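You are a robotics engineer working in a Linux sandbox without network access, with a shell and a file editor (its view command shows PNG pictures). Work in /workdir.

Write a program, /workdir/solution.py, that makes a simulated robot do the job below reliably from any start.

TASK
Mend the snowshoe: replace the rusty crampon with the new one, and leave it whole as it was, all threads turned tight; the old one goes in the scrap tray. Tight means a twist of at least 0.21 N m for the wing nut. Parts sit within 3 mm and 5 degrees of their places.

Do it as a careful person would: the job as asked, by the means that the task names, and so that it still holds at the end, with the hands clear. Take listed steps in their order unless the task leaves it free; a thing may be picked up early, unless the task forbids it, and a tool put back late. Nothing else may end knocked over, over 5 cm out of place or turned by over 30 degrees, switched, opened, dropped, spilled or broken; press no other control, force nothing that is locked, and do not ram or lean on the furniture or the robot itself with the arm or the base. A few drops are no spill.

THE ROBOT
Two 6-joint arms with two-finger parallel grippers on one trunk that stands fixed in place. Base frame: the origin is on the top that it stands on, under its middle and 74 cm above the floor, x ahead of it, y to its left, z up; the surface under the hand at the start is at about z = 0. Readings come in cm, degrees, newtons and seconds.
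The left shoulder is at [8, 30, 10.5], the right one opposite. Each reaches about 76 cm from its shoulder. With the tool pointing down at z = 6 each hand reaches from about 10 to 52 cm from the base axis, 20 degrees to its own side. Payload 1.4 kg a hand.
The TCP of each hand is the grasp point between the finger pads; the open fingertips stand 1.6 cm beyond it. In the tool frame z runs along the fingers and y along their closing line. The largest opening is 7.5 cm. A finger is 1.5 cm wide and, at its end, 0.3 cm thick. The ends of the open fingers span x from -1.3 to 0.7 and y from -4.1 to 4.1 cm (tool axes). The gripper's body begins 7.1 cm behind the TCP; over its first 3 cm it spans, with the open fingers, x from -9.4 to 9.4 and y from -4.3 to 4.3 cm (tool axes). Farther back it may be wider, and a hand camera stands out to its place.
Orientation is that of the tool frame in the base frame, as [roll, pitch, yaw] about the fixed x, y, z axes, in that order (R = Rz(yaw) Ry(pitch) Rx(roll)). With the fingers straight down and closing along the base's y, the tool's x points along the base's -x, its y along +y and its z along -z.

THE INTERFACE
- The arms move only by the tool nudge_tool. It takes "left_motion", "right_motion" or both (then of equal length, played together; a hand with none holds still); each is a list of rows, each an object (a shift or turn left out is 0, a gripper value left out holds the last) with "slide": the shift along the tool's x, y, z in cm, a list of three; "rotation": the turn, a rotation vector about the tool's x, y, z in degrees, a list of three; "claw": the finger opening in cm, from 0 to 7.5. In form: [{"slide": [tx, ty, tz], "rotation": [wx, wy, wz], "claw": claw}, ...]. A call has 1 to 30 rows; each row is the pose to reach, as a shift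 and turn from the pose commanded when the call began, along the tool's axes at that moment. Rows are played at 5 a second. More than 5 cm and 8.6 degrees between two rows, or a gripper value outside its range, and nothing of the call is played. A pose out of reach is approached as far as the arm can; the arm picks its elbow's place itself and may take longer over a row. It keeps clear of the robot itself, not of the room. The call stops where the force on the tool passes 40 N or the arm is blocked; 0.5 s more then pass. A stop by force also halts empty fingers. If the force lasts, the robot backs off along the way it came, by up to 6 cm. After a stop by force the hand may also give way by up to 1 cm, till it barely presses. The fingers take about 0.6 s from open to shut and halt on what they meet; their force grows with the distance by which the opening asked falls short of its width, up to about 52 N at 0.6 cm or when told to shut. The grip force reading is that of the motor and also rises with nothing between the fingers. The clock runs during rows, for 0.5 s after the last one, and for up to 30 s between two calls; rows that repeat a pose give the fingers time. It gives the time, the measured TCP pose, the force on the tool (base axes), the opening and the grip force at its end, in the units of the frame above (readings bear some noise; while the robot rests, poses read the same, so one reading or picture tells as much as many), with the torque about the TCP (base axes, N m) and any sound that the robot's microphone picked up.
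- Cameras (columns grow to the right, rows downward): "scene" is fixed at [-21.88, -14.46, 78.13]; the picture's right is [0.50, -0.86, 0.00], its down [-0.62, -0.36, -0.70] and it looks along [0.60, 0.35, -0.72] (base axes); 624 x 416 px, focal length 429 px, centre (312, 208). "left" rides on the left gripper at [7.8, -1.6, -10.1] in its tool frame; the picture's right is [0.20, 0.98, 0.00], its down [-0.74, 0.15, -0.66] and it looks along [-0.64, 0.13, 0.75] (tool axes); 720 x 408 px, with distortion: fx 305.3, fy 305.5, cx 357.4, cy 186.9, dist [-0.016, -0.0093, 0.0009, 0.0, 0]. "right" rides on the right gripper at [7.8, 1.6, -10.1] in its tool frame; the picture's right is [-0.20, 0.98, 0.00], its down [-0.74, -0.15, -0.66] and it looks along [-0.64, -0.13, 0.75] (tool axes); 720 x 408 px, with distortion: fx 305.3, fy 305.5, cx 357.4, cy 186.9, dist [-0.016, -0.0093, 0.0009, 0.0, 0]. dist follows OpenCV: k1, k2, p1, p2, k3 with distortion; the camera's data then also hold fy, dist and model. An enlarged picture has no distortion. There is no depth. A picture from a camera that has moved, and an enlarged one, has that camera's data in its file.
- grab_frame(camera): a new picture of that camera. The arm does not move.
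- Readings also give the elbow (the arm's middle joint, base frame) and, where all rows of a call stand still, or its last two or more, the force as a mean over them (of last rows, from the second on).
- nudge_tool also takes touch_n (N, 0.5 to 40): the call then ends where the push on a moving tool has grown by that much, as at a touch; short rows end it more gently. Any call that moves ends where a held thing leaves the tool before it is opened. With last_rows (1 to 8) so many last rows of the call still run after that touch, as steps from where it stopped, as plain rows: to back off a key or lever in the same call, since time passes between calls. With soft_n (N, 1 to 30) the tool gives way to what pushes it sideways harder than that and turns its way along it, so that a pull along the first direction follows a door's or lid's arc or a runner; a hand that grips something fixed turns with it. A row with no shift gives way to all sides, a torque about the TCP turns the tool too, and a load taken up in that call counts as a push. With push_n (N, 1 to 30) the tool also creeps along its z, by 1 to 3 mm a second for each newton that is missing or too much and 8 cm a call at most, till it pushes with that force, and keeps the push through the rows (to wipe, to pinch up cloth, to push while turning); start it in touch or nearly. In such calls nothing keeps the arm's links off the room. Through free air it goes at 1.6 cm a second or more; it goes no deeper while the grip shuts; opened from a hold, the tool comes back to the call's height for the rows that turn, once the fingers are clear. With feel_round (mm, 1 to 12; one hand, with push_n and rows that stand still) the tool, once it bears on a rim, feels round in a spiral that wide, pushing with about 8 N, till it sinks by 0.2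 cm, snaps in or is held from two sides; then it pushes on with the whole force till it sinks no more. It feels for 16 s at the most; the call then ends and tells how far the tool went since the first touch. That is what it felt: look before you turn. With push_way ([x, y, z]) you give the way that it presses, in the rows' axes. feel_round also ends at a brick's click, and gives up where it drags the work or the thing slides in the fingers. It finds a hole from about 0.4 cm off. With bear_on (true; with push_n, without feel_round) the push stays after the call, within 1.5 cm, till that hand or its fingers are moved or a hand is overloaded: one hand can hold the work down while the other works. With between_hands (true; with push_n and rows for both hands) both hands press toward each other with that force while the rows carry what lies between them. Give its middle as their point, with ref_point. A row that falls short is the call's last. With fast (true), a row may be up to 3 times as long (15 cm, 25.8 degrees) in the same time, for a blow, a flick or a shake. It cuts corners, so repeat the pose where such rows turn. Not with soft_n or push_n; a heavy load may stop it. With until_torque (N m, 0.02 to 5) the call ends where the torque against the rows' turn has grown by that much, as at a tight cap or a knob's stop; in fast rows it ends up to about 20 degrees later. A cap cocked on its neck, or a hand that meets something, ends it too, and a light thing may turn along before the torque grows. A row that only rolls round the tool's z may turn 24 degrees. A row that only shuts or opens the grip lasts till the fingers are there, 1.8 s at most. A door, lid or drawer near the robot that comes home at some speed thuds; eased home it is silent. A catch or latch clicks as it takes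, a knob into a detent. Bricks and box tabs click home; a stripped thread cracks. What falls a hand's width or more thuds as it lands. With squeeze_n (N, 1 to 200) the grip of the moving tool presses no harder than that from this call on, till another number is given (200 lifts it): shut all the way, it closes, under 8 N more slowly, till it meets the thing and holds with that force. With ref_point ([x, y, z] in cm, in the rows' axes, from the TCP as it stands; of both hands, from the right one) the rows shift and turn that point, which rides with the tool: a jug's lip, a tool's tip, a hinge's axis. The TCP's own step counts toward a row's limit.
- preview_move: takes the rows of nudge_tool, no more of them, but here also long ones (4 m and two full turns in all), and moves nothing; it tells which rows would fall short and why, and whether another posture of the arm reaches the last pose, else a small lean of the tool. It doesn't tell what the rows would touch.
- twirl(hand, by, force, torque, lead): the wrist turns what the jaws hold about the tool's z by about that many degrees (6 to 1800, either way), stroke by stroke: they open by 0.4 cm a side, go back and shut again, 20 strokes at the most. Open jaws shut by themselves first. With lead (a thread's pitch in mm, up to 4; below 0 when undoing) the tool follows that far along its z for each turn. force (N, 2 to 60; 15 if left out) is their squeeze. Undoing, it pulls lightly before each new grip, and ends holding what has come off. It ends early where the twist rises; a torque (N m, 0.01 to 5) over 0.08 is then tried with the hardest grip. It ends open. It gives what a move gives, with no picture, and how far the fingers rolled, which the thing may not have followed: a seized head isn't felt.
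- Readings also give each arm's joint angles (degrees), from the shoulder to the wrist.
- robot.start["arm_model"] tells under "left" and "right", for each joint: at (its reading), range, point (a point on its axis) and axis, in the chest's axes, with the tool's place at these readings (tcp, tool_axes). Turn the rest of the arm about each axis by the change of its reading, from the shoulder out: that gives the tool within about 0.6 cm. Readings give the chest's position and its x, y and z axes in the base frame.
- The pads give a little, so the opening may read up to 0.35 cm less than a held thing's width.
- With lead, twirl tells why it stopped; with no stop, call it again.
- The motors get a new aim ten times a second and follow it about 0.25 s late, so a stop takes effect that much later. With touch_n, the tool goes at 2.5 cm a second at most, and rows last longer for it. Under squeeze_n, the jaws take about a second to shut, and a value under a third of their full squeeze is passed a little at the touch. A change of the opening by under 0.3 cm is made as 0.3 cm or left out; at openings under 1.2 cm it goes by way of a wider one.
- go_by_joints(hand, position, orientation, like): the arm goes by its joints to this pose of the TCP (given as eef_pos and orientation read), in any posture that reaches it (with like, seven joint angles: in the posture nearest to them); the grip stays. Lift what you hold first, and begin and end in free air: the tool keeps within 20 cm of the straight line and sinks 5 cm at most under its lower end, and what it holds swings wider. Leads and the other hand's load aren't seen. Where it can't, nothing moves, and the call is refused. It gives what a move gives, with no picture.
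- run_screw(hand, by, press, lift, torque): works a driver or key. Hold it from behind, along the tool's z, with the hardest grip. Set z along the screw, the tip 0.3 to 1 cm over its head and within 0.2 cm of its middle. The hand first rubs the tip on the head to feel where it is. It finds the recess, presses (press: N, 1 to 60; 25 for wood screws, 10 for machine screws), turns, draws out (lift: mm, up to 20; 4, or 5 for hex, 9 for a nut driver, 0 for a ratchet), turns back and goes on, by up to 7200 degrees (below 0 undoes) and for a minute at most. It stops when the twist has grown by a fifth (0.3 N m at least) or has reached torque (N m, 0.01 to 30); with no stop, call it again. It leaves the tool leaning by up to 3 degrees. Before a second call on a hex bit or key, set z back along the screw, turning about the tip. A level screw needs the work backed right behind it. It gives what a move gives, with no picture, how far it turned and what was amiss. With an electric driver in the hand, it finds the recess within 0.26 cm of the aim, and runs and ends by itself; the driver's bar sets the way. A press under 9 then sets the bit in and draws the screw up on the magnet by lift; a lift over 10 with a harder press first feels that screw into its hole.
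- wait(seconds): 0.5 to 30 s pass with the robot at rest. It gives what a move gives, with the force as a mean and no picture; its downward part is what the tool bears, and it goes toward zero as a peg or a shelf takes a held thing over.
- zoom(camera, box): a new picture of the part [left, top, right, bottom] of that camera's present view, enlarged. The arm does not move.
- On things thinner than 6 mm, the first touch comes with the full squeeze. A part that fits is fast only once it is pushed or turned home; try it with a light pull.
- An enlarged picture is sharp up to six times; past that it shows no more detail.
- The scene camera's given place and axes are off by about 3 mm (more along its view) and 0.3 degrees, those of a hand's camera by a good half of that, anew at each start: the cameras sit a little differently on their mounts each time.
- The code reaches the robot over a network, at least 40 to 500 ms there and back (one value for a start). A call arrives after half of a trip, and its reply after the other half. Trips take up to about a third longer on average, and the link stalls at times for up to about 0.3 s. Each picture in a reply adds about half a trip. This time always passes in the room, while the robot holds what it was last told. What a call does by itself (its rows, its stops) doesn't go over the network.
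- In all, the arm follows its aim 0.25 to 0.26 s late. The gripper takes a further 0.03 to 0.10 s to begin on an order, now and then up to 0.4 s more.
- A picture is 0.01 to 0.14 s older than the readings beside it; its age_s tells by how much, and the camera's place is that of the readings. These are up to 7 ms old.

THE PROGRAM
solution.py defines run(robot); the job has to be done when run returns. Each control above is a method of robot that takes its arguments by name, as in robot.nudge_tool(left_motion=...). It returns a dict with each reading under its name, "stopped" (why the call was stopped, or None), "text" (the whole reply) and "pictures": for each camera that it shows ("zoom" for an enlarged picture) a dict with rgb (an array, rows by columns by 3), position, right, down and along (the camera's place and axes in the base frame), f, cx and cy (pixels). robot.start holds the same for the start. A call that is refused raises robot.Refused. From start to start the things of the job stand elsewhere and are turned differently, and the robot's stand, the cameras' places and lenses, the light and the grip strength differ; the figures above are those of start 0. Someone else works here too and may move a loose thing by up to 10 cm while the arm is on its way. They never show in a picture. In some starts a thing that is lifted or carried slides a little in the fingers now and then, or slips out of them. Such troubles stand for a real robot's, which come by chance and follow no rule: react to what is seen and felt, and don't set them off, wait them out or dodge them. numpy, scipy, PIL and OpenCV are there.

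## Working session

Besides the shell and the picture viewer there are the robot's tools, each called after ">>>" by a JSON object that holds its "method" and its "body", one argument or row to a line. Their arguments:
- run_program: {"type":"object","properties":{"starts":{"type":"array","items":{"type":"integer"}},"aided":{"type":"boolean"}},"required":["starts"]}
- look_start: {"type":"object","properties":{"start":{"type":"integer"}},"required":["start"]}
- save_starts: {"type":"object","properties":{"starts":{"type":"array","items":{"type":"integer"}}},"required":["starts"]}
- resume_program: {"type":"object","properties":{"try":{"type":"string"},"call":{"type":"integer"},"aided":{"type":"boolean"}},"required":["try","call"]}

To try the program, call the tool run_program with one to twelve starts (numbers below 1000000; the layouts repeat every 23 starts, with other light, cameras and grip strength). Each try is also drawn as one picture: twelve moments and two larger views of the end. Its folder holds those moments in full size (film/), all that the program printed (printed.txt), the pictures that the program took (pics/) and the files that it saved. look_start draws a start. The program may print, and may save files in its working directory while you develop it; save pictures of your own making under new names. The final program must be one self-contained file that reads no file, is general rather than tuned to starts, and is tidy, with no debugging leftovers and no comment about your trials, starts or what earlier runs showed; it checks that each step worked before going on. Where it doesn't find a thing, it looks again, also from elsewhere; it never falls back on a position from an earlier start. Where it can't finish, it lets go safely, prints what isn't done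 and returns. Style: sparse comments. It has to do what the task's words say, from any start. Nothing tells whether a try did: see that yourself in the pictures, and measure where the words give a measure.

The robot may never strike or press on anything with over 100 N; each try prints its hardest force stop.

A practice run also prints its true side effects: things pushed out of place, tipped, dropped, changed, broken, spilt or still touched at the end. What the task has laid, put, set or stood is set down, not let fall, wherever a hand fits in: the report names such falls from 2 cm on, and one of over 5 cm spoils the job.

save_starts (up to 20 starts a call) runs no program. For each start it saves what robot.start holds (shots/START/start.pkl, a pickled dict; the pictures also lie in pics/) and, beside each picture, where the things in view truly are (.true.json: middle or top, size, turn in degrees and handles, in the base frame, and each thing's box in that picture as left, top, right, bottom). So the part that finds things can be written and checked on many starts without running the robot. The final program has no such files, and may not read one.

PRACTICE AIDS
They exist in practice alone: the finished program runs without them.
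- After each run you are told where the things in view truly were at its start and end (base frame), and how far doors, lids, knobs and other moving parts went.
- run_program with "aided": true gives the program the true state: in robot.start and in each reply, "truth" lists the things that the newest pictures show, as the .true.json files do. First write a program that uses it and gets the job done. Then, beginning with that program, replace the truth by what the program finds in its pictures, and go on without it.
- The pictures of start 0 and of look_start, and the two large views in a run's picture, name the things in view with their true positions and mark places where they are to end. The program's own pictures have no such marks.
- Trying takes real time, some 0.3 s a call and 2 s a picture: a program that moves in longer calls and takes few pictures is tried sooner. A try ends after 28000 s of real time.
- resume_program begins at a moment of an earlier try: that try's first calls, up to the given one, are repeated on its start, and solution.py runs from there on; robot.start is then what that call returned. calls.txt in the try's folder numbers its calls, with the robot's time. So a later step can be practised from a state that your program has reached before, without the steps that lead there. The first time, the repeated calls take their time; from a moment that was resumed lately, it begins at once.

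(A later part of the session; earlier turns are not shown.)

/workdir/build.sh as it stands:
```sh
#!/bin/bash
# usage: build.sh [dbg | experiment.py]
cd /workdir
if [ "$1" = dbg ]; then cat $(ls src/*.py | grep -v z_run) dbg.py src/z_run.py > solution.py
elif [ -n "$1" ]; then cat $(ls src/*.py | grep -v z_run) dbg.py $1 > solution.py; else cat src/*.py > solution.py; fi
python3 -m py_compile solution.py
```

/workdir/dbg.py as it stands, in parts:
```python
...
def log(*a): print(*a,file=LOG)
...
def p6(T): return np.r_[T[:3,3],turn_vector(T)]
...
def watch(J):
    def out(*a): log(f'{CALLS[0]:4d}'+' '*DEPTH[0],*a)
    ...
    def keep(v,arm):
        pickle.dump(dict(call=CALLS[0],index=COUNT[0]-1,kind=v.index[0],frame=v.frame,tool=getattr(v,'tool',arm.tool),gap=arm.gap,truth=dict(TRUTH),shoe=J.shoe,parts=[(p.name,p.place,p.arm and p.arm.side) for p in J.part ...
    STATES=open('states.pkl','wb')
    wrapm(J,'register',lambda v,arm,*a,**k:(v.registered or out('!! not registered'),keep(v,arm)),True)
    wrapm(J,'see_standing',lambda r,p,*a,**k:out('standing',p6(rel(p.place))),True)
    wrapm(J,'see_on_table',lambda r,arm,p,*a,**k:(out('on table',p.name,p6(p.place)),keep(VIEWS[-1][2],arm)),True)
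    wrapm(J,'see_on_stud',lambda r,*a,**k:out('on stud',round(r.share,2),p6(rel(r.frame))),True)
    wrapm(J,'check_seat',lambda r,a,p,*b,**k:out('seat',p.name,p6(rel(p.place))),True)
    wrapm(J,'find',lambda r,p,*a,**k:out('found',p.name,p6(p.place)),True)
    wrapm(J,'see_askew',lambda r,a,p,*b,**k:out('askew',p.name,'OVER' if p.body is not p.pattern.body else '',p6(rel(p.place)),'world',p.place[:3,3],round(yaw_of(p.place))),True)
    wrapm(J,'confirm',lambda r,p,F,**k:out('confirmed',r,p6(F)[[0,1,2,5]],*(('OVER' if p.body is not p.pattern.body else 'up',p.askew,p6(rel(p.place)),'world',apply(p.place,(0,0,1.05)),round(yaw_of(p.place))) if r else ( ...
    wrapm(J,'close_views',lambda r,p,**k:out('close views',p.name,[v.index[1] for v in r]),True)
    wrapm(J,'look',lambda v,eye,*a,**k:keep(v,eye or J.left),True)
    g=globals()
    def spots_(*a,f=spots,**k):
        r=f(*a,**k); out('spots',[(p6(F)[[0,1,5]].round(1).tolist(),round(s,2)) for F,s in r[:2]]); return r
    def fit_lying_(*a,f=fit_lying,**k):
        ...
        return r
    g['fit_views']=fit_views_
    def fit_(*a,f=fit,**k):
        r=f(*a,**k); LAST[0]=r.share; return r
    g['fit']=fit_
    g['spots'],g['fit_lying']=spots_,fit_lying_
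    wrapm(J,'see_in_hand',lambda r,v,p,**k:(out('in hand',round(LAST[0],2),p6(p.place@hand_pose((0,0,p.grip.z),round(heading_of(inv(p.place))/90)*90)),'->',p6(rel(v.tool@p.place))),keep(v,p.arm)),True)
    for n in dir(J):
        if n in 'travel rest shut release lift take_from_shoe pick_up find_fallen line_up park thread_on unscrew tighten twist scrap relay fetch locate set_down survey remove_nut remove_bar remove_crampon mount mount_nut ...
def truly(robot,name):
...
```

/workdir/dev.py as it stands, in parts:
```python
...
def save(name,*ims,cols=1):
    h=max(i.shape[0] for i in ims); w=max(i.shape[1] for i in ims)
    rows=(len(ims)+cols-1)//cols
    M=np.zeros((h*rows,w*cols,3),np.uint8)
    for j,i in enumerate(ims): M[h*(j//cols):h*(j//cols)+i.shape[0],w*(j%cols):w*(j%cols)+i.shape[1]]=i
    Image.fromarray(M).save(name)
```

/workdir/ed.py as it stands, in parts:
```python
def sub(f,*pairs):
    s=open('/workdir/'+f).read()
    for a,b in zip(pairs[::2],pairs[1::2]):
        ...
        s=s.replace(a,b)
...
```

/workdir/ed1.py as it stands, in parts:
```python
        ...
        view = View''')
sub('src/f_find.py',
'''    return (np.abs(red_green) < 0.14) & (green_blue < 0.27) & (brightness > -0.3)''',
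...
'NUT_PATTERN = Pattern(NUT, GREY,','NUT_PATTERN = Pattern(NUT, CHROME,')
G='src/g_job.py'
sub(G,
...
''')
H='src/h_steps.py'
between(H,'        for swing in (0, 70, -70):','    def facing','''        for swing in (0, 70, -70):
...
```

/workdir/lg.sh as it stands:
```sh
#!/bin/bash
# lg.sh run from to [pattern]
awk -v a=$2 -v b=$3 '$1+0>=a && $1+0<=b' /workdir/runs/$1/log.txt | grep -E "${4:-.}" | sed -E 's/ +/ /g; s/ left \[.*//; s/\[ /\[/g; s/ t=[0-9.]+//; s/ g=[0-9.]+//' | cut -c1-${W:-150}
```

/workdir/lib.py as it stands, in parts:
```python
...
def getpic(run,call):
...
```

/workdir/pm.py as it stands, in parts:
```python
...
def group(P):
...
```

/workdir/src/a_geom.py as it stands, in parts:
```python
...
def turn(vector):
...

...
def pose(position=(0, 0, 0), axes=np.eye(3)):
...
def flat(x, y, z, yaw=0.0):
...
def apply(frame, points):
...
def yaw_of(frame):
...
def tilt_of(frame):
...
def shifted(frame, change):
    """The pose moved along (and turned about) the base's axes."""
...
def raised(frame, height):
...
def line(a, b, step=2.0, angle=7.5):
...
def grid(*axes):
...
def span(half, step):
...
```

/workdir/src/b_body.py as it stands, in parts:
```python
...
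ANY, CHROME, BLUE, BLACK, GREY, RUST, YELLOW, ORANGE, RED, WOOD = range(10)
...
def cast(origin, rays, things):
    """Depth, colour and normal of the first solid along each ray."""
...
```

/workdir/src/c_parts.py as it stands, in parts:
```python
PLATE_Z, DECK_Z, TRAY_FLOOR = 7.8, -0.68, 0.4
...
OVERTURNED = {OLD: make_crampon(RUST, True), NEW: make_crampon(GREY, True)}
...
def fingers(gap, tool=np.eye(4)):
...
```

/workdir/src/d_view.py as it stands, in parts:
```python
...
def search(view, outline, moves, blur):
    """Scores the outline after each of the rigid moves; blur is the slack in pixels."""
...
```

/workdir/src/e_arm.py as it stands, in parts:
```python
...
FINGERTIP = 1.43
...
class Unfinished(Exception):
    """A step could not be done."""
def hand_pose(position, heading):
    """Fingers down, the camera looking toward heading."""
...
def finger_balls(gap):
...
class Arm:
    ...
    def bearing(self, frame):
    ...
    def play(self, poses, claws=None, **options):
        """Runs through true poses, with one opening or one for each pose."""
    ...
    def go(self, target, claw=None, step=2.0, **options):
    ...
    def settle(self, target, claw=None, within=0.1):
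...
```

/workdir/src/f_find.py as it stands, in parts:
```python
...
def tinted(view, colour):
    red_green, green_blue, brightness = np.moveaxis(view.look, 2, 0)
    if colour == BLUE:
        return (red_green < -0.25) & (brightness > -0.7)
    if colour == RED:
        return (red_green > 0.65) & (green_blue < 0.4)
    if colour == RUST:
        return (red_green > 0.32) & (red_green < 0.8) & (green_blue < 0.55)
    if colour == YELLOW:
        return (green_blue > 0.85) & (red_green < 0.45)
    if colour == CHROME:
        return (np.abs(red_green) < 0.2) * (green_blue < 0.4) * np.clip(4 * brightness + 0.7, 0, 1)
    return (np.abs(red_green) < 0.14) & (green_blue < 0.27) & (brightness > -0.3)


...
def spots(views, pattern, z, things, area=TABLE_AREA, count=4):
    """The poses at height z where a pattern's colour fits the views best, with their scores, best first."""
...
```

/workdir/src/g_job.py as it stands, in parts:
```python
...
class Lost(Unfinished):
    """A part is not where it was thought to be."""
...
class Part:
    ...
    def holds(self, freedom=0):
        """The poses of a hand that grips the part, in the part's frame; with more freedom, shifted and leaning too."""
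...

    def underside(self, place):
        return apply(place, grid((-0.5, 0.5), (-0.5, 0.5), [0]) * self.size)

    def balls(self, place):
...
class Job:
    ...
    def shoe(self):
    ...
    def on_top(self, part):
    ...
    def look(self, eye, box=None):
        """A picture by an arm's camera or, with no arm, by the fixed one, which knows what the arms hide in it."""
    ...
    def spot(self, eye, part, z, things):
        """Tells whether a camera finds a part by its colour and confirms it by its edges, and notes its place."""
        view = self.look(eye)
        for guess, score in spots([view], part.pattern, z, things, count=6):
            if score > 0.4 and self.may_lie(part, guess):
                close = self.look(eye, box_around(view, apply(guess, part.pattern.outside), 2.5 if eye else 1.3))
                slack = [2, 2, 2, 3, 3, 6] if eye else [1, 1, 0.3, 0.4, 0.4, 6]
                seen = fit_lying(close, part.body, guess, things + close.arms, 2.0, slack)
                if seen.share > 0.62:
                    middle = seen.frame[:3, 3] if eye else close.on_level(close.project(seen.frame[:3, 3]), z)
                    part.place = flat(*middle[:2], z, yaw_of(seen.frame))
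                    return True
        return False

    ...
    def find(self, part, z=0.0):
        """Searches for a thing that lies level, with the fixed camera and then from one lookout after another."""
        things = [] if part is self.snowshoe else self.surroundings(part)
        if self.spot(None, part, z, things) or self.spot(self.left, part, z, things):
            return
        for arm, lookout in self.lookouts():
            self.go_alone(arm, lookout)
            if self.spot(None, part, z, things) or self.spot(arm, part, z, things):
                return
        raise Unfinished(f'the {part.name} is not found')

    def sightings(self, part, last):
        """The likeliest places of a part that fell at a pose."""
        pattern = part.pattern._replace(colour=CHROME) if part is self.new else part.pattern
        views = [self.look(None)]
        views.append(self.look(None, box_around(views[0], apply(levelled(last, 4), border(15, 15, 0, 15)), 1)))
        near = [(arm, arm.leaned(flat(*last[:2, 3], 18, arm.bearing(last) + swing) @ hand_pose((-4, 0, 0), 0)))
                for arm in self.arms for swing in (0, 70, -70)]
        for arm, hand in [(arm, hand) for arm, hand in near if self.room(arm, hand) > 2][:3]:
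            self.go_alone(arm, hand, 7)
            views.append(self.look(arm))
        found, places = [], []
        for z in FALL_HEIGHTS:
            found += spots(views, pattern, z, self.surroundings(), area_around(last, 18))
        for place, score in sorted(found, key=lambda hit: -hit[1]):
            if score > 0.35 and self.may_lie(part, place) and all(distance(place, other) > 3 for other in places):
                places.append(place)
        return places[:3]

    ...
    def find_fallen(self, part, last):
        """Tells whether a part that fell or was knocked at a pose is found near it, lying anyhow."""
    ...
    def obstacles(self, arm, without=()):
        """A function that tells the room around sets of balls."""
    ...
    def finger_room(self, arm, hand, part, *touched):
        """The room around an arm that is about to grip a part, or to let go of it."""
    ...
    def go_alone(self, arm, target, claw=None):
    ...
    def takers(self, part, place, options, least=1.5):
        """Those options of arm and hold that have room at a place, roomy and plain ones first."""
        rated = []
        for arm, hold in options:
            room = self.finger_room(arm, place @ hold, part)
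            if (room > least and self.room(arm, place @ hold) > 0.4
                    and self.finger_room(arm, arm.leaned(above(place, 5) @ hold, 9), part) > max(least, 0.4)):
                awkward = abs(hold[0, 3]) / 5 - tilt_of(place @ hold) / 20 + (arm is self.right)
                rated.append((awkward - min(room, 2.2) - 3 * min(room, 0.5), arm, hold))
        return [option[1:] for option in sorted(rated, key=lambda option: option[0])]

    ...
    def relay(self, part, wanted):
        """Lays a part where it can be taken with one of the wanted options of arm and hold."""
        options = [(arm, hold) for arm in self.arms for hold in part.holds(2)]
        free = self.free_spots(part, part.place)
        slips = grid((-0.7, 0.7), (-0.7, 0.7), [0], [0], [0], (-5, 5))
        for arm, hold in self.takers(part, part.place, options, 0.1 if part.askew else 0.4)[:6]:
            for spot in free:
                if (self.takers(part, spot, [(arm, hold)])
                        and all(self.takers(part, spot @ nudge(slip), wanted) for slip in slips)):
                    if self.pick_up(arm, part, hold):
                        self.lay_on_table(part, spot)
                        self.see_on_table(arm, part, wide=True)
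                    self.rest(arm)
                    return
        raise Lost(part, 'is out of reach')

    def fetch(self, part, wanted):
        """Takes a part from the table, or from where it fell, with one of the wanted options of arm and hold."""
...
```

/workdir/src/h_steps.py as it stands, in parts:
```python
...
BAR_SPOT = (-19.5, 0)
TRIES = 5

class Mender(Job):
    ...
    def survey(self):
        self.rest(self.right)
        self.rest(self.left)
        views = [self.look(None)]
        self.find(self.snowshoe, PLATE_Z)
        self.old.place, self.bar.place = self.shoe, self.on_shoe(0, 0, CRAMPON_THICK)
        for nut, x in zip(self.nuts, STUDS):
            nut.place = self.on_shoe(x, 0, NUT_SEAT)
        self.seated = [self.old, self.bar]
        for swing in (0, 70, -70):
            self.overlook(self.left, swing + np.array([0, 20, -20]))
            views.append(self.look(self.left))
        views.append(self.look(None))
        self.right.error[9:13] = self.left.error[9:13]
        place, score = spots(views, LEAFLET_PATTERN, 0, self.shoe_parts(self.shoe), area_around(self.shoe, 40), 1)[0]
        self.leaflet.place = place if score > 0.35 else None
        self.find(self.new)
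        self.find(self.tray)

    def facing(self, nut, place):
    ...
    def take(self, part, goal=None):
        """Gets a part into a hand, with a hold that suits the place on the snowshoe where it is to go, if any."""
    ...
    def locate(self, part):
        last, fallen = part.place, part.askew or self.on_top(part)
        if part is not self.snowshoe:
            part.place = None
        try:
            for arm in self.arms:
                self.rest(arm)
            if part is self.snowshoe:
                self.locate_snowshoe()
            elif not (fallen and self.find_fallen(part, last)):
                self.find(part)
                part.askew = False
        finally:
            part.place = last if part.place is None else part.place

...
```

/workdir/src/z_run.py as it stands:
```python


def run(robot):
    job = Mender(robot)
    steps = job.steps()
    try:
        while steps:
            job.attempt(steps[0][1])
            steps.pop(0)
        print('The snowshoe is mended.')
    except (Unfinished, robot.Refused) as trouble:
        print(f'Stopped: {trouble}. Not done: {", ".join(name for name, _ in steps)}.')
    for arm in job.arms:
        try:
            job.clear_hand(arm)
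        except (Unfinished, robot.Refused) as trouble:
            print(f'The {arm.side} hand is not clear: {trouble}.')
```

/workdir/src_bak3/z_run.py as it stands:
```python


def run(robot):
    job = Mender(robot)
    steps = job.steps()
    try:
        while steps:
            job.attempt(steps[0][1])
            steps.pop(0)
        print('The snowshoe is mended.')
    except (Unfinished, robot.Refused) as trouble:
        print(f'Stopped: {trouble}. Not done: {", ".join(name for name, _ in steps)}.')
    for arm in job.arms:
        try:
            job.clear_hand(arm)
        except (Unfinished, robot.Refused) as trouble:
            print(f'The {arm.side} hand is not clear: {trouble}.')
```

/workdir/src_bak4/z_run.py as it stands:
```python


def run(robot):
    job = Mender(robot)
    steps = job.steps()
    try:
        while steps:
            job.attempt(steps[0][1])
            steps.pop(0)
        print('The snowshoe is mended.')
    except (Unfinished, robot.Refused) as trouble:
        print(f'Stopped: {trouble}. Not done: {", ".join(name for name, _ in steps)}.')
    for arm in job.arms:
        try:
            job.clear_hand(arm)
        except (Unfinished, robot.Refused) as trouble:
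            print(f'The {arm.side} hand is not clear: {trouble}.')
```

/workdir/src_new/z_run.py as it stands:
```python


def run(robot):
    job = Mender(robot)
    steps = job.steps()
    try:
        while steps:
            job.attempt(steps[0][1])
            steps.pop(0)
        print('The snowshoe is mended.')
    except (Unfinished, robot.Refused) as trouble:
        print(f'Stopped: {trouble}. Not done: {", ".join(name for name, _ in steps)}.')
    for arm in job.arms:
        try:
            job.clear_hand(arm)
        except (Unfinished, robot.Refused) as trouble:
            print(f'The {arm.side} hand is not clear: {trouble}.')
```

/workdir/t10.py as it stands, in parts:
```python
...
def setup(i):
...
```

>>> {"method": "run_program", "body": {
  "starts": [1,8,14,20],
  "aided": true
}}

```text
start 1: the program ran to its end; ended at 1400 s after 691 calls; force stops 0; side effects: none; picture: runs/027_start1/film.png
truly, at the start (base frame, cm): crampon middle [29.9, -4.0, 1.1], turned -19.0 degrees; clamp bar middle [33.5, 20.0, 9.3], turned -90.0 degrees; wing nut middle [33.5, 23.4, 9.9], turned -90.0 degrees; wing nut middle [33.5, 16.6, 9.9], turned -90.0 degrees; rusty crampon middle [33.5, 20.0, 8.9], turned -90.0 degrees; snowshoe middle [33.5, 25.4, 6.0], turned -90.0 degrees; leaflet middle [56.8, 26.6, 13.3], turned -80.0 degrees; scrap tray middle [22.5, 60.8, 1.6], turned -112.0 degrees
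truly, at the end (base frame, cm): crampon middle [22.8, 9.9, 1.7], turned -65.0 degrees; clamp bar middle [33.4, 39.7, 8.4], turned -90.0 degrees; wing nut middle [30.5, 29.0, 8.5], turned -166.0 degrees; wing nut middle [36.2, 29.1, 8.5], turned -166.0 degrees; rusty crampon middle [22.9, 61.0, 1.5], turned 68.0 degrees; scrap top [22.5, 60.8, 0.4], turned -112.0 degrees; scrap tray middle [22.5, 60.8, 1.6], turned -112.0 degrees; snowshoe middle [33.4, 25.1, 6.0], turned -90.0 degrees; leaflet middle [56.8, 26.6, 13.3], turned -80.0 degrees
Trying again: the rusty crampon left the fingers.
Trying again: the rusty crampon is out of reach.
Trying again: the rusty crampon left the fingers.
Trying again: the new crampon is not where it was.
Trying again: the new crampon left the fingers.
Trying again: the new crampon left the fingers.
Trying again: the new crampon left the fingers.
Trying again: the new crampon is out of reach.
Trying again: the new crampon is out of reach.
Trying again: the new crampon is out of reach.
Trying again: the new crampon is out of reach.
Trying again: the new crampon is out of reach.
Trying again: the new crampon is out of reach.
Trying again: the new crampon is out of reach.
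Stopped the new crampon is out of reach 1 [0, 0]

start 8: the program ran to its end; ended at 651 s after 391 calls; force stops 0; side effects: sn crampon old was dropped, not set down; picture: runs/027_start8/film.png
truly, at the start (base frame, cm): crampon middle [15.3, -4.2, 1.1], turned -157.0 degrees; clamp bar middle [27.2, 15.2, 9.3], turned -135.0 degrees; wing nut middle [29.6, 17.6, 9.9], turned -135.0 degrees; wing nut middle [24.8, 12.8, 9.9], turned -135.0 degrees; rusty crampon middle [27.2, 15.2, 8.9], turned -135.0 degrees; scrap top [48.1, 50.2, 0.4], turned -151.0 degrees; snowshoe middle [31.1, 19.0, 6.0], turned -135.0 degrees; scrap tray middle [48.1, 50.2, 1.6], turned -151.0 degrees; leaflet middle [59.2, 5.0, 13.3], turned -136.0 degrees; leaflet middle [69.7, -20.2, 13.3], turned 45.0 degrees; long tube middle [67.6, -49.9, 8.3], turned 45.0 degrees
truly, at the end (base frame, cm): crampon middle [15.3, -4.2, 1.1], turned -157.0 degrees; clamp bar middle [40.7, 29.3, 8.4], turned -134.0 degrees; wing nut middle [31.5, 23.7, 8.5], turned 180.0 degrees; wing nut middle [35.7, 19.8, 8.5], turned 176.0 degrees; rusty crampon middle [37.3, 40.3, 0.7], turned 3.0 degrees; scrap top [48.1, 50.2, 0.4], turned -151.0 degrees; scrap tray middle [48.1, 50.2, 1.6], turned -151.0 degrees; snowshoe middle [30.9, 18.9, 6.0], turned -135.0 degrees
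Trying again: the rusty crampon left the fingers.
Trying again: the rusty crampon is out of reach.
Trying again: the rusty crampon is out of reach.
Trying again: the rusty crampon is out of reach.
Trying again: the rusty crampon is out of reach.
Trying again: the rusty crampon is out of reach.
Trying again: the rusty crampon is not found.
Trying again: the rusty crampon is not found.
Trying again: the rusty crampon is out of reach.
Trying again: the rusty crampon is out of reach.
Trying again: the rusty crampon is out of reach.
Stopped the rusty crampon is out of reach 2 [1, 3]

start 14: the program ran to its end; ended at 802 s after 402 calls; force stops 0; side effects: none; picture: runs/027_start14/film.png
truly, at the start (base frame, cm): crampon middle [39.3, -18.3, 1.1], turned 106.0 degrees; clamp bar middle [33.5, 10.0, 9.3], turned -90.0 degrees; wing nut middle [33.5, 13.4, 9.9], turned -90.0 degrees; wing nut middle [33.5, 6.6, 9.9], turned -90.0 degrees; rusty crampon middle [33.5, 10.0, 8.9], turned -90.0 degrees; scrap top [26.8, 50.0, 0.4], turned -97.0 degrees; snowshoe middle [33.5, 15.4, 6.0], turned -90.0 degrees; scrap tray middle [26.8, 50.0, 1.6], turned -97.0 degrees; leaflet middle [58.9, 7.0, 13.3], turned -103.0 degrees
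truly, at the end (base frame, cm): crampon middle [33.4, 9.5, 8.9], turned -90.0 degrees; clamp bar middle [33.8, 29.1, 8.4], turned -90.0 degrees; wing nut middle [30.6, 18.8, 8.5], turned 172.0 degrees; wing nut middle [36.2, 18.8, 8.5], turned 175.0 degrees; rusty crampon middle [26.8, 50.0, 1.5], turned 83.0 degrees; scrap top [26.8, 50.0, 0.4], turned -97.0 degrees; scrap tray middle [26.8, 50.0, 1.6], turned -97.0 degrees; snowshoe middle [33.4, 14.9, 6.0], turned -90.0 degrees
Trying again: the new crampon left the fingers.
Trying again: the new crampon left the fingers.
Trying again: the new crampon left the fingers.
Done. [2, 0]

start 20: the program ran to its end; ended at 994 s after 630 calls; force stops 0; side effects: none; picture: runs/027_start20/film.png
truly, at the start (base frame, cm): crampon middle [22.6, -21.5, 1.1], turned 127.0 degrees; clamp bar middle [23.7, 4.6, 9.3], turned -135.0 degrees; wing nut middle [26.1, 7.0, 9.9], turned -135.0 degrees; wing nut middle [21.3, 2.2, 9.9], turned -135.0 degrees; rusty crampon middle [23.7, 4.6, 8.9], turned -135.0 degrees; scrap top [44.2, 37.9, 0.4], turned -141.0 degrees; scrap tray middle [44.2, 37.9, 1.6], turned -141.0 degrees; snowshoe middle [27.5, 8.4, 6.0], turned -135.0 degrees; leaflet middle [66.2, -30.9, 13.3], turned 45.0 degrees; leaflet middle [51.1, -5.0, 13.3], turned -146.0 degrees; long tube middle [64.1, -60.5, 8.3], turned 45.0 degrees
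truly, at the end (base frame, cm): crampon middle [23.4, -13.0, 1.1], turned -173.0 degrees; clamp bar middle [37.4, 18.5, 8.4], turned -134.0 degrees; wing nut middle [27.9, 13.3, 8.5], turned 156.0 degrees; wing nut middle [31.9, 9.2, 8.5], turned 155.0 degrees; rusty crampon middle [42.6, 38.3, 1.5], turned 40.0 degrees; scrap tray middle [43.6, 39.2, 1.6], turned -140.0 degrees; snowshoe middle [27.2, 8.3, 6.0], turned -135.0 degrees; long tube middle [64.1, -60.5, 8.3], turned 45.0 degrees; leaflet middle [66.2, -30.9, 13.3], turned 45.0 degrees
Trying again: the rusty crampon left the fingers.
Trying again: the rusty crampon left the fingers.
Trying again: the rusty crampon is out of reach.
Trying again: the rusty crampon is not found.
Trying again: the rusty crampon is not found.
Trying again: the rusty crampon is not found.
Trying again: the rusty crampon is not found.
Trying again: the rusty crampon is not found.
Trying again: the new crampon left the fingers.
Trying again: the new crampon is out of reach.
Trying again: the new crampon is out of reach.
Trying again: the new crampon is out of reach.
Trying again: the new crampon is out of reach.
Trying again: the new crampon is out of reach.
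Trying again: the new crampon is out of reach.
Trying again: the new crampon is out of reach.
Trying again: the new crampon is out of reach.
Trying again: the new crampon is out of reach.
Trying again: the new crampon is out of reach.
Stopped the new crampon is out of reach 1 [0, 2]
```

```bash
cd /workdir && for s in 1 8 14 20; do echo "== $s"; W=190 ./lg.sh 027_start$s 0 9999 'DROP|confirmed|close views|found rusty|found new|!! (relay|see_|find)|shut .*crampon' | awk '{k=$0; sub(/^ *[0-9]+ /,"",k); print}' | head -24; done
```

```text
== 1
 17 found new crampon [30.69 -4.27 0. 0. 0. -19.82]
 245 shut rusty crampon
 250 DROP rusty crampon [-4.74 -2.44 5.61] fast
 252 !! see_tray Lost('the rusty crampon left the fingers')
 273 close views rusty crampon [265, 269, 273]
 273 confirmed True [31.39 21.04 7.3 99. ] up True [-1.33 -3.14 0.25 14.46 -1.28 -1.05] world [30.95 21.2 9.07] -91 truly ([29.9, 21.0, 9.0], -91.0)
 273 !! relay Lost('the rusty crampon is out of reach')
 294 close views rusty crampon [286, 290, 294]
 294 confirmed True [31.21 21.17 7.3 99. ] up True [-1.34 -3.14 0.28 14.35 -1.23 -1.06] world [30.95 21.2 9.09] -91 truly ([29.9, 21.0, 9.0], -91.0)
 306 shut rusty crampon
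 314 DROP rusty crampon [4.04 -18.25 -4.38] slow
 316 !! relay Lost('the rusty crampon left the fingers')
 337 close views rusty crampon [331, 334, 337]
 337 confirmed True [15.47 15.58 0. 81. ] up False [3.96 -18.38 -7.8 0. 0. -12.24] world [15.94 15.97 1.05] -103 truly ([15.0, 15.5, 1.1], -102.0)
 346 shut rusty crampon
 369 !! see_on_table Lost('the new crampon is not where it was')
 373 found new crampon [36.9 -5.05 0. 0. 0. -20.38]
 381 shut new crampon
 384 DROP new crampon [26.89 -4.26 -0.46] fast
 405 close views new crampon [399, 402, 405]
 405 confirmed False [39.2 -4.17 0. 90. ] truly ([31.5, -7.0, 1.1], -29.0)
 414 close views new crampon [408, 411, 414]
 414 confirmed False [47.7 -4.67 0. 81. ] truly ([31.5, -7.0, 1.1], -29.0)
 426 close views new crampon [418, 422, 426]
== 8
 27 found new crampon [15.11 -4.26 0. -0. -0. -156.33]
 250 shut rusty crampon
 255 DROP rusty crampon [-21.82 -13.87 6.29] fast
 257 !! see_tray Lost('the rusty crampon left the fingers')
 278 close views rusty crampon [270, 274, 278]
 278 confirmed True [37.08 40.87 0. 0. ] OVER False [-24.72 -10.18 -7.8 0. 0. 137.82] world [37.05 40.15 1.05] 3 truly ([37.3, 40.3, 0.7], 3.0)
 278 !! relay Lost('the rusty crampon is out of reach')
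 283 found rusty crampon [36.59 40.43 0. 0. 0. 3.1 ]
 283 !! relay Lost('the rusty crampon is out of reach')
 286 found rusty crampon [36.56 40.48 0. 0. 0. 2.97]
 286 !! relay Lost('the rusty crampon is out of reach')
 289 found rusty crampon [36.58 40.43 0. 0. 0. 3.08]
 289 !! relay Lost('the rusty crampon is out of reach')
 292 found rusty crampon [36.61 40.45 0. 0. 0. 3.01]
 292 !! relay Lost('the rusty crampon is out of reach')
 336 !! find Unfinished('the rusty crampon is not found')
 378 !! find Unfinished('the rusty crampon is not found')
 382 found rusty crampon [36.49 40.29 0. 0. 0. 3.25]
 382 !! relay Lost('the rusty crampon is out of reach')
 385 found rusty crampon [36.51 40.28 0. 0. 0. 3.21]
 385 !! relay Lost('the rusty crampon is out of reach')
 388 found rusty crampon [36.45 40.26 0. 0. 0. 3.3 ]
 388 !! relay Lost('the rusty crampon is out of reach')
 391 found rusty crampon [36.45 40.29 0. 0. 0. 3.3 ]
== 14
 17 found new crampon [38.69 -17.98 0. 0. 0. 105.37]
 237 shut rusty crampon
 266 shut new crampon right
 269 DROP new crampon [9.19 -1.57 9.75] fast
 292 close views new crampon [284, 288, 292]
 292 confirmed True [33.27 -10.94 0. 18. ] up False [20.67 -0.05 -7.8 0. 0. -77.46] world [32.97 -10.4 1.05] -167 truly ([33.5, -11.1, 1.1], -167.0)
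 304 shut new crampon
 312 DROP new crampon [26.28 -5.04 -5.76] slow
 314 !! relay Lost('the new crampon left the fingers')
 334 close views new crampon [328, 331, 334]
 334 confirmed True [27.38 -16.31 0. 9. ] up False [26.37 -5.6 -7.8 -0. -0. -90.36] world [27.45 -16.14 1.05] 180 truly ([28.2, -16.9, 1.1], 180.0)
 343 shut new crampon right
 348 DROP new crampon [-0.17 0.07 4.98] fast
 372 close views new crampon [364, 368, 372]
 372 confirmed True [33.51 10.19 9. 81. ] up True [0.29 0.05 1.91 -0.41 -0.18 -0.86] world [32.94 9.98 10.76] -91 truly ([33.4, 9.2, 10.8], -91.0)
 385 shut new crampon
== 20
 17 found new crampon [22.33 -22.38 0. 0. 0. 127.39]
 229 shut rusty crampon
 234 DROP rusty crampon [-4.7 0.74 6.22] fast
 236 !! see_tray Lost('the rusty crampon left the fingers')
 257 close views rusty crampon [249, 253, 257]
 257 confirmed True [26.01 5.98 9. 72. ] up True [-3.42 0.07 1.9 -0.54 0.03 31.94] world [25.67 6.13 10.75] -103 truly ([25.8, 6.9, 10.8], -103.0)
 267 shut rusty crampon
 275 DROP rusty crampon [-33.67 0.03 4.18] fast
 299 close views rusty crampon [291, 295, 299]
 299 confirmed True [45.88 25.66 0. 36. ] up False [-31.36 0.79 -7.8 0. 0. 178.81] world [45.83 25.47 1.05] 44 truly ([46.0, 26.1, 1.1], 44.0)
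 299 !! relay Lost('the rusty crampon is out of reach')
 335 !! find Unfinished('the rusty crampon is not found')
 368 !! find Unfinished('the rusty crampon is not found')
 402 !! find Unfinished('the rusty crampon is not found')
 436 !! find Unfinished('the rusty crampon is not found')
 471 !! find Unfinished('the rusty crampon is not found')
 490 found rusty crampon [46.47 25.61 0. 0. 0. 44.41]
 499 shut rusty crampon
 519 shut rusty crampon
 545 shut new crampon right
 548 DROP new crampon [9.57 10.17 7.77] fast
 568 close views new crampon [562, 565, 568]
 568 confirmed True [23.34 -13.92 0. 9. ] up False [12.36 12.13 -7.8 0. 0. -38.71] world [23.12 -13.57 1.05] -173 truly ([23.4, -13.0, 1.1], -173.0)
 568 !! relay Lost('the new crampon is out of reach')
```

```bash
cd /workdir && W=190 ./lg.sh 027_start1 366 700 'spots|DROP|confirmed|close views|found rusty|found new|!! (relay|see_|find)|shut .*crampon' | head -42; python3 - <<'EOF'
from lib import *
ims=[]
for c in (369,392,394,396):
    try: v=getpic('027_start1',c)
    except Exception as e: print(c,e); continue
    ims+= [cv2.resize(x,(480,272)) for x in (v.rgb,np.dstack([255*tinted(v,CHROME),255*tinted(v,GREY),255*tinted(v,GREY)]).astype(np.uint8))]
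save('/workdir/v/a.png',*ims,cols=2)
EOF
grep -E "^(38[4-9]|39[0-7]) " runs/027_start1/calls.txt | tr '\n' ' '
```

```text
 369 !! see_on_table Lost('the new crampon is not where it was')
 372 spots [([36.5, -4.5, 162.0], 0.99), ([40.0, -6.5, 153.0], 0.6)]
 373 found new crampon [36.9 -5.05 0. 0. 0. -20.38]
 381 shut new crampon
 384 DROP new crampon [26.89 -4.26 -0.46] fast
 396 spots [([39.2, -4.2, 90.0], 0.48), ([47.7, -4.7, 81.0], 0.39)]
 396 spots [([37.2, -5.7, 81.0], 0.36), ([46.2, -6.7, 81.0], 0.34)]
 396 spots [([20.2, 12.8, 108.0], 0.42), ([48.2, 6.3, 108.0], 0.42)]
 396 spots [([19.7, 12.8, 99.0], 0.46), ([12.7, -8.7, 9.0], 0.41)]
 405 close views new crampon [399, 402, 405]
 405 confirmed False [39.2 -4.17 0. 90. ] truly ([31.5, -7.0, 1.1], -29.0)
 414 close views new crampon [408, 411, 414]
 414 confirmed False [47.7 -4.67 0. 81. ] truly ([31.5, -7.0, 1.1], -29.0)
 426 close views new crampon [418, 422, 426]
 426 confirmed False [24.2 3.83 0. 126. ] truly ([31.5, -7.0, 1.1], -29.0)
 427 spots [([32.0, -7.0, 153.0], 1.0), ([35.5, -8.5, 153.0], 0.6)]
 428 found new crampon [32.26 -7.25 0. 0. 0. -29.27]
 439 shut new crampon
 442 DROP new crampon [15.27 -4.86 6. ] fast
 453 spots [([20.0, 24.3, 90.0], 0.55), ([19.5, 24.3, 171.0], 0.46)]
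 453 spots [([20.5, 22.3, 81.0], 0.57), ([19.5, 24.3, 27.0], 0.49)]
 453 spots [([19.5, 23.3, 81.0], 0.64), ([19.5, 19.8, 81.0], 0.55)]
 453 spots [([19.5, 22.3, 81.0], 0.62), ([19.5, 18.8, 90.0], 0.53)]
 462 close views new crampon [456, 459, 462]
 462 confirmed False [20.47 22.34 2.5 81. ] truly ([27.3, 0.4, 1.1], -65.0)
 471 close views new crampon [465, 468, 471]
 471 confirmed False [19.97 24.34 0. 90. ] truly ([27.3, 0.4, 1.1], -65.0)
 480 close views new crampon [474, 477, 480]
 480 confirmed False [21.47 20.34 0. 81. ] truly ([27.3, 0.4, 1.1], -65.0)
 481 spots [([28.0, 0.5, 117.0], 0.99), ([22.5, -11.5, 126.0], 0.61)]
 482 found new crampon [28.1 0.17 0. 0. 0. -65.32]
 491 shut new crampon
 513 shut new crampon
 516 DROP new crampon [7.04 -10.38 3.98] fast
 528 spots [([21.6, 27.8, 90.0], 0.57), ([20.1, 24.3, 90.0], 0.52)]
 528 spots [([20.6, 26.3, 90.0], 0.54), ([12.6, 32.8, 63.0], 0.5)]
 528 spots [([16.6, 28.3, 171.0], 0.48), ([17.6, 32.8, 36.0], 0.41)]
 528 spots [([8.1, 6.3, 27.0], 0.46), ([16.1, 26.8, 171.0], 0.43)]
 537 close views new crampon [531, 534, 537]
 537 confirmed False [21.6 27.8 0. 90. ] truly ([22.8, 9.9, 1.7], -65.0)
 546 close views new crampon [540, 543, 546]
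 546 confirmed False [20.6 26.3 2.5 90. ] truly ([22.8, 9.9, 1.7], -65.0)
384 732.8 s nudge_tool 385 737.5 s nudge_tool 386 738.9 s nudge_tool 387 740.5 s nudge_tool 388 745.9 s nudge_tool 389 746.0 s grab_frame 390 746.2 s zoom 391 751.5 s nudge_tool 392 751.6 s grab_frame 393 753.2 s nudge_tool 394 753.3 s grab_frame 395 755.8 s nudge_tool 396 755.9 s grab_frame 397 761.2 s nudge_tool 
```

View /workdir/v/a.png

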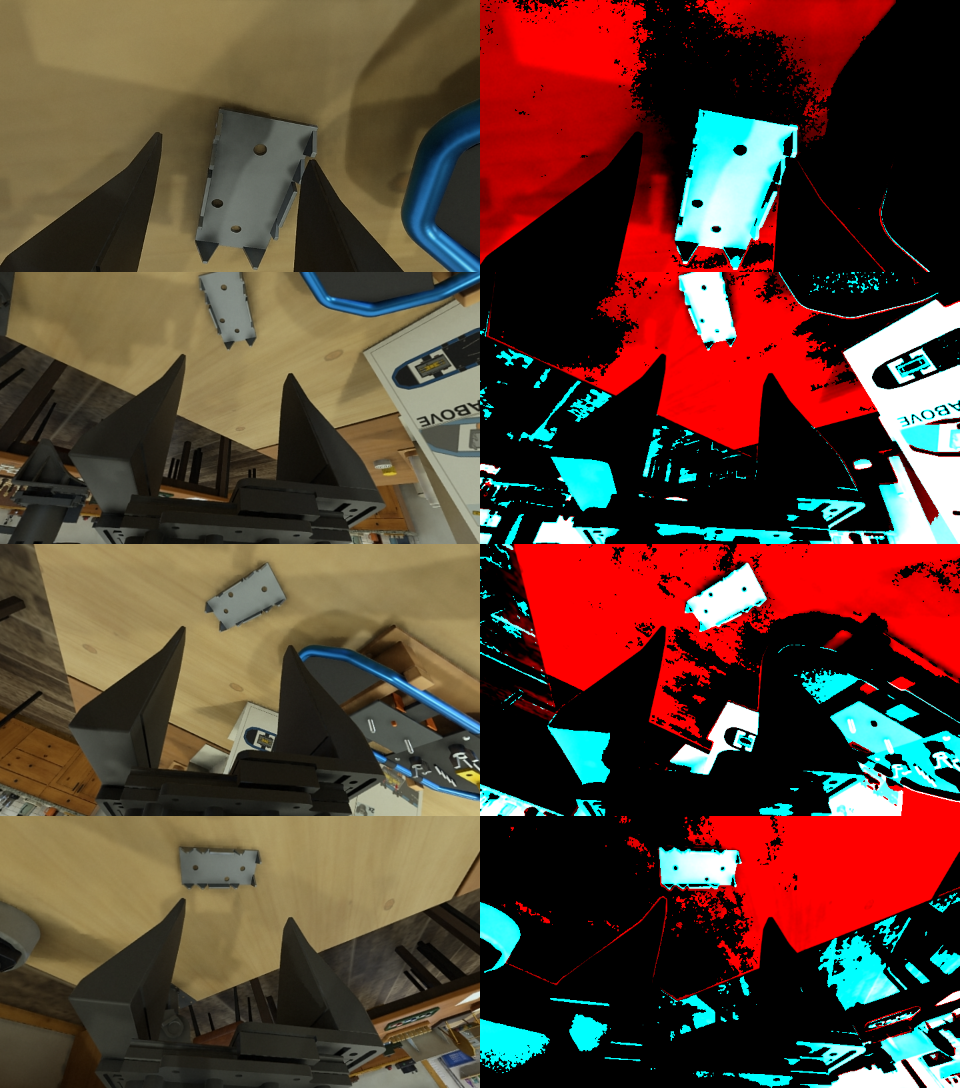

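```bash
cd /workdir && python3 - <<'EOF'
import re,glob,numpy as np
for f in sorted(glob.glob('runs/027*/log.txt')):
    H=[]
    for l in open(f):
        m=re.search(r'hypothesis ([\d.]+) (\w+) \[([^\]]*)\]',l)
        if m: H.append((float(m.group(1)),m.group(2),np.array(m.group(3).split(),float)))
        if 'confirmed' in l:
            H.sort(key=lambda h:-h[0])
            if H:
                b=H[0]; same=[h for h in H if h[1]==b[1] and np.abs(h[2][:3]-b[2][:3]).max()<.3 and abs((h[2][5]-b[2][5]+180)%360-180)<20]
                rest=[h for h in H if not any(h is s for s in same)]
                print(f[5:-8],l.split()[0],l.split()[2],b[0],b[1],len(same),[(h[0],h[1]) for h in rest[:2]])
            H=[]
EOF
python3 - <<'EOF'
from ed import *
sub('src/f_find.py',
"""    if colour == CHROME:
        return (np.abs(red_green) < 0.2) * (green_blue < 0.4) * np.clip(4 * brightness + 0.7, 0, 1)
    return (np.abs(red_green) < 0.14) & (green_blue < 0.27) & (brightness > -0.3)
""","""    bright = np.clip(4 * brightness + 0.9, 0, 1) if colour == CHROME else brightness > -0.3
    return (np.abs(red_green) < 0.14) * (green_blue < 0.27) * bright
""")
sub('src/g_job.py',
"""        pattern = part.pattern._replace(colour=CHROME) if part is self.new else part.pattern
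        views = [self.look(None)]""","""        views = [self.look(None)]""",
"""            found += spots(views, pattern, z,""","""            pattern = part.pattern._replace(colour=CHROME) if part is self.new and z > 5 else part.pattern
            found += spots(views, pattern, z,""",
'''        """Searches for a thing that lies level, with the fixed camera and then from one lookout after another."""''',
'''        """Tells whether a thing is found lying level, by the fixed camera or from one lookout after another."""''',
"""self.spot(self.left, part, z, things):
            return
""","""self.spot(self.left, part, z, things):
            return True
""",
"""self.spot(arm, part, z, things):
                return
        raise Unfinished(f'the {part.name} is not found')
""","""self.spot(arm, part, z, things):
                return True
        return False
""",
"""                    part.place = flat(*middle[:2], z, yaw_of(seen.frame))
""","""                    part.place, part.askew = flat(*middle[:2], z, yaw_of(seen.frame)), False
""",
"""                awkward = abs(hold[0, 3]) / 5 - tilt_of""","""                awkward = abs(hold[0, 3]) / 5 + 3 * hold[2, 3] - tilt_of""",
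"""        options = [(arm, hold) for arm in self.arms for hold in part.holds(2)]
        free""","""        options = [(arm, raised(hold, rise)) for arm in self.arms for hold in part.holds(2) for rise in (0, 0.5)]
        free""",
"""        raise Lost(part, 'is out of reach')

    def fetch""","""        self.drag(part)

    def drag(self, part):
        \"\"\"Draws a part that lies too near to something into the open, under the tips of shut fingers.\"\"\"
        ways = np.array([turn((0, 0, angle))[0] for angle in range(0, 360, 20)] + [(0, 0, 0)])
        rooms = self.obstacles(self.left, [part])(np.array([part.balls(shifted(part.place, 6 * way + (0, 0, 4))) for way in ways]))
        way, face, options = ways[rooms.argmax()], part.face(), []
        for arm in self.arms if rooms[-1] < min(5, rooms.max() - 1) and not self.on_top(part) else []:
            for x, lean, swing in grid(span(4, 2), (0, 15, 30), span(90, 30)):
                tip = hand_pose(apply(part.place, (x, 0, face)), arm.bearing(part.place) + swing)
                hand = shifted(tip, (0, 0, 0, *lean * np.cross((0, 0, 1), way))) @ pose((0, 0, -FINGERTIP))
                path = [shifted(hand, (0, 0, 2) + way), hand, shifted(hand, 6 * way), shifted(hand, 6 * way + (0, 0, 4))]
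                room = min(self.room(arm, step, [finger_balls(0)], [part]) for step in path)
                if room > 0.4:
                    options.append((min(room, 1.5) - lean / 60 - abs(x) / 8, arm, path))
        if not options:
            raise Lost(part, 'is out of reach')
        _, arm, (over, touch, end, clear) = max(options, key=lambda option: option[0])
        self.go_alone(arm, shifted(over, (0, 0, 2) + way), 0)
        arm.settle(over, within=0.2)
        arm.go(touch, step=0.4)
        arm.play([touch] * 5 + line(touch, end, 0.4), push_n=4, push_way=(-touch[2, :3]).tolist())
        arm.command = arm.read
        arm.go(clear, step=1)
        part.place, part.askew = shifted(part.place, 6 * way), True
        raise Lost(part, 'had to be drawn into the open')

    def fetch""",
"""    def underside(self, place):""","""    def face(self):
        \"\"\"The height of its upper face.\"\"\"
        return 9 - cast(np.array([0.3, 0.3, 9]), np.array([[0, 0, -1.0]]), [(self.body, pose())])[0][0]

    def underside(self, place):""")
sub('src/h_steps.py',
"""        self.find(self.snowshoe, PLATE_Z)
        self.old.place""","""        self.require(self.snowshoe, self.find(self.snowshoe, PLATE_Z))
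        self.old.place""",
"""        self.find(self.new)
        self.find(self.tray)
""","""        for part in (self.new, self.tray):
            self.require(part, self.find(part))

    @staticmethod
    def require(part, found):
        if not found:
            raise Unfinished(f'the {part.name} is not found')
""",
"""        self.find(self.snowshoe, PLATE_Z)
        for rider""","""        self.require(self.snowshoe, self.find(self.snowshoe, PLATE_Z))
        for rider""",
"""            elif not (fallen and self.find_fallen(part, last)):
                self.find(part)
                part.askew = False
""","""            elif fallen:
                self.require(part, self.find_fallen(part, last) or self.find(part))
            else:
                self.require(part, self.find(part) or part.grip and self.find_fallen(part, last))
""",
"TRIES = 5","TRIES = 7")
sub('dbg.py',"out('found',p.name,p6(p.place))","out('found',p.name,r and p6(p.place))","clear_hand lay_on_table","clear_hand lay_on_table drag")
EOF
./build.sh exp_drop.py; cat > t33.py <<'EOF'
from t10 import *
class Stop(Exception): pass
def plan(J,p,wanted=None):
    def tk(arm,part,hold): raise Stop('pick',H([(arm,hold)]),float(hold[2,3].round(1)),float(round(J.finger_room(arm,part.place@hold,part),1)))
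    def ga(arm,t,c): raise Stop('drag',arm.side,round(180-tilt_of(t)))
    J.pick_up,J.go_alone=tk,ga; t0=time.time()
    try: J.take(p,J.shoe if p is J.new else None)
    except (Stop,Unfinished) as e: return str(e),round(time.time()-t0,1)
if __name__=='__main__':
  for i,name,F,over in ((8,'old',flat(-24.7,-10.2,-7.8,138),1),(20,'old',flat(-31.4,.8,-7.8,179),0),(20,'new',flat(12.4,12.1,-7.8,-38.7),0),(1,'old',pose((-1.33,-3.14,.25),turn((14.4,-1.3,-1))),0),(1,'new',flat(9.8,-10.6,-7.5,25),0),(1,'new',flat(-5,-11,-7.5,5),0),(1,'new',flat(-5,11,-7.5,5),0),(1,'new',flat(-5,12,-7.5,80),0),(8,'old',flat(-5,-10,-7.5,5),0),(8,'old',flat(-5,11,-7.5,25),0)):
    J=setup(i); p=getattr(J,name); p.place=J.shoe@F; p.askew=F[2,3]>-7.7
    if over: p.body=OVERTURNED[p.body]
    print(i,name,F[:3,3],plan(J,p))
EOF
python3 t33.py
```

```text
027_start1 273 True 0.94 up 4 [(0.71, 'up'), (0.71, 'up')]
027_start1 294 True 0.95 up 5 [(0.72, 'up'), (0.72, 'up')]
027_start1 337 True 1.0 up 4 [(0.83, 'up'), (0.83, 'up')]
027_start14 292 True 0.7 up 5 [(0.54, 'OVER'), (0.53, 'OVER')]
027_start14 334 True 0.91 up 5 [(0.72, 'up'), (0.68, 'up')]
027_start14 372 True 0.93 up 5 [(0.69, 'up'), (0.69, 'up')]
027_start20 257 True 0.95 up 5 [(0.75, 'OVER'), (0.74, 'up')]
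027_start20 299 True 0.9 up 5 [(0.69, 'up'), (0.69, 'up')]
027_start20 568 True 0.8 up 5 [(0.53, 'up'), (0.53, 'up')]
027_start8 278 True 0.95 OVER 5 [(0.79, 'OVER'), (0.79, 'OVER')]
8 old [-24.7 -10.2  -7.8] ("('drag', 'left', 0)", 2.4)
20 old [-31.4   0.8  -7.8] ("('pick', [('l', 0, 12, 1.25)], 2.0, 0.4)", 3.9)
20 new [12.4 12.1 -7.8] ("('drag', 'right', 15)", 3.5)
1 old [-1.33 -3.14  0.25] ("('pick', [('l', 0, 0, 0.0)], 2.0, 0.5)", 4.0)
1 new [  9.8 -10.6  -7.5] ("('drag', 'left', 0)", 4.1)
1 new [ -5.  -11.   -7.5] ("('drag', 'left', 0)", 4.1)
1 new [-5.  11.  -7.5] ('the new crampon is out of reach', 2.1)
1 new [-5.  12.  -7.5] ('the new crampon is out of reach', 1.8)
8 old [ -5.  -10.   -7.5] ('the rusty crampon is out of reach', 3.6)
8 old [-5.  11.  -7.5] ("('pick', [('l', 0, 12, 2.5)], 2.0, 0.3)", 4.7)
```

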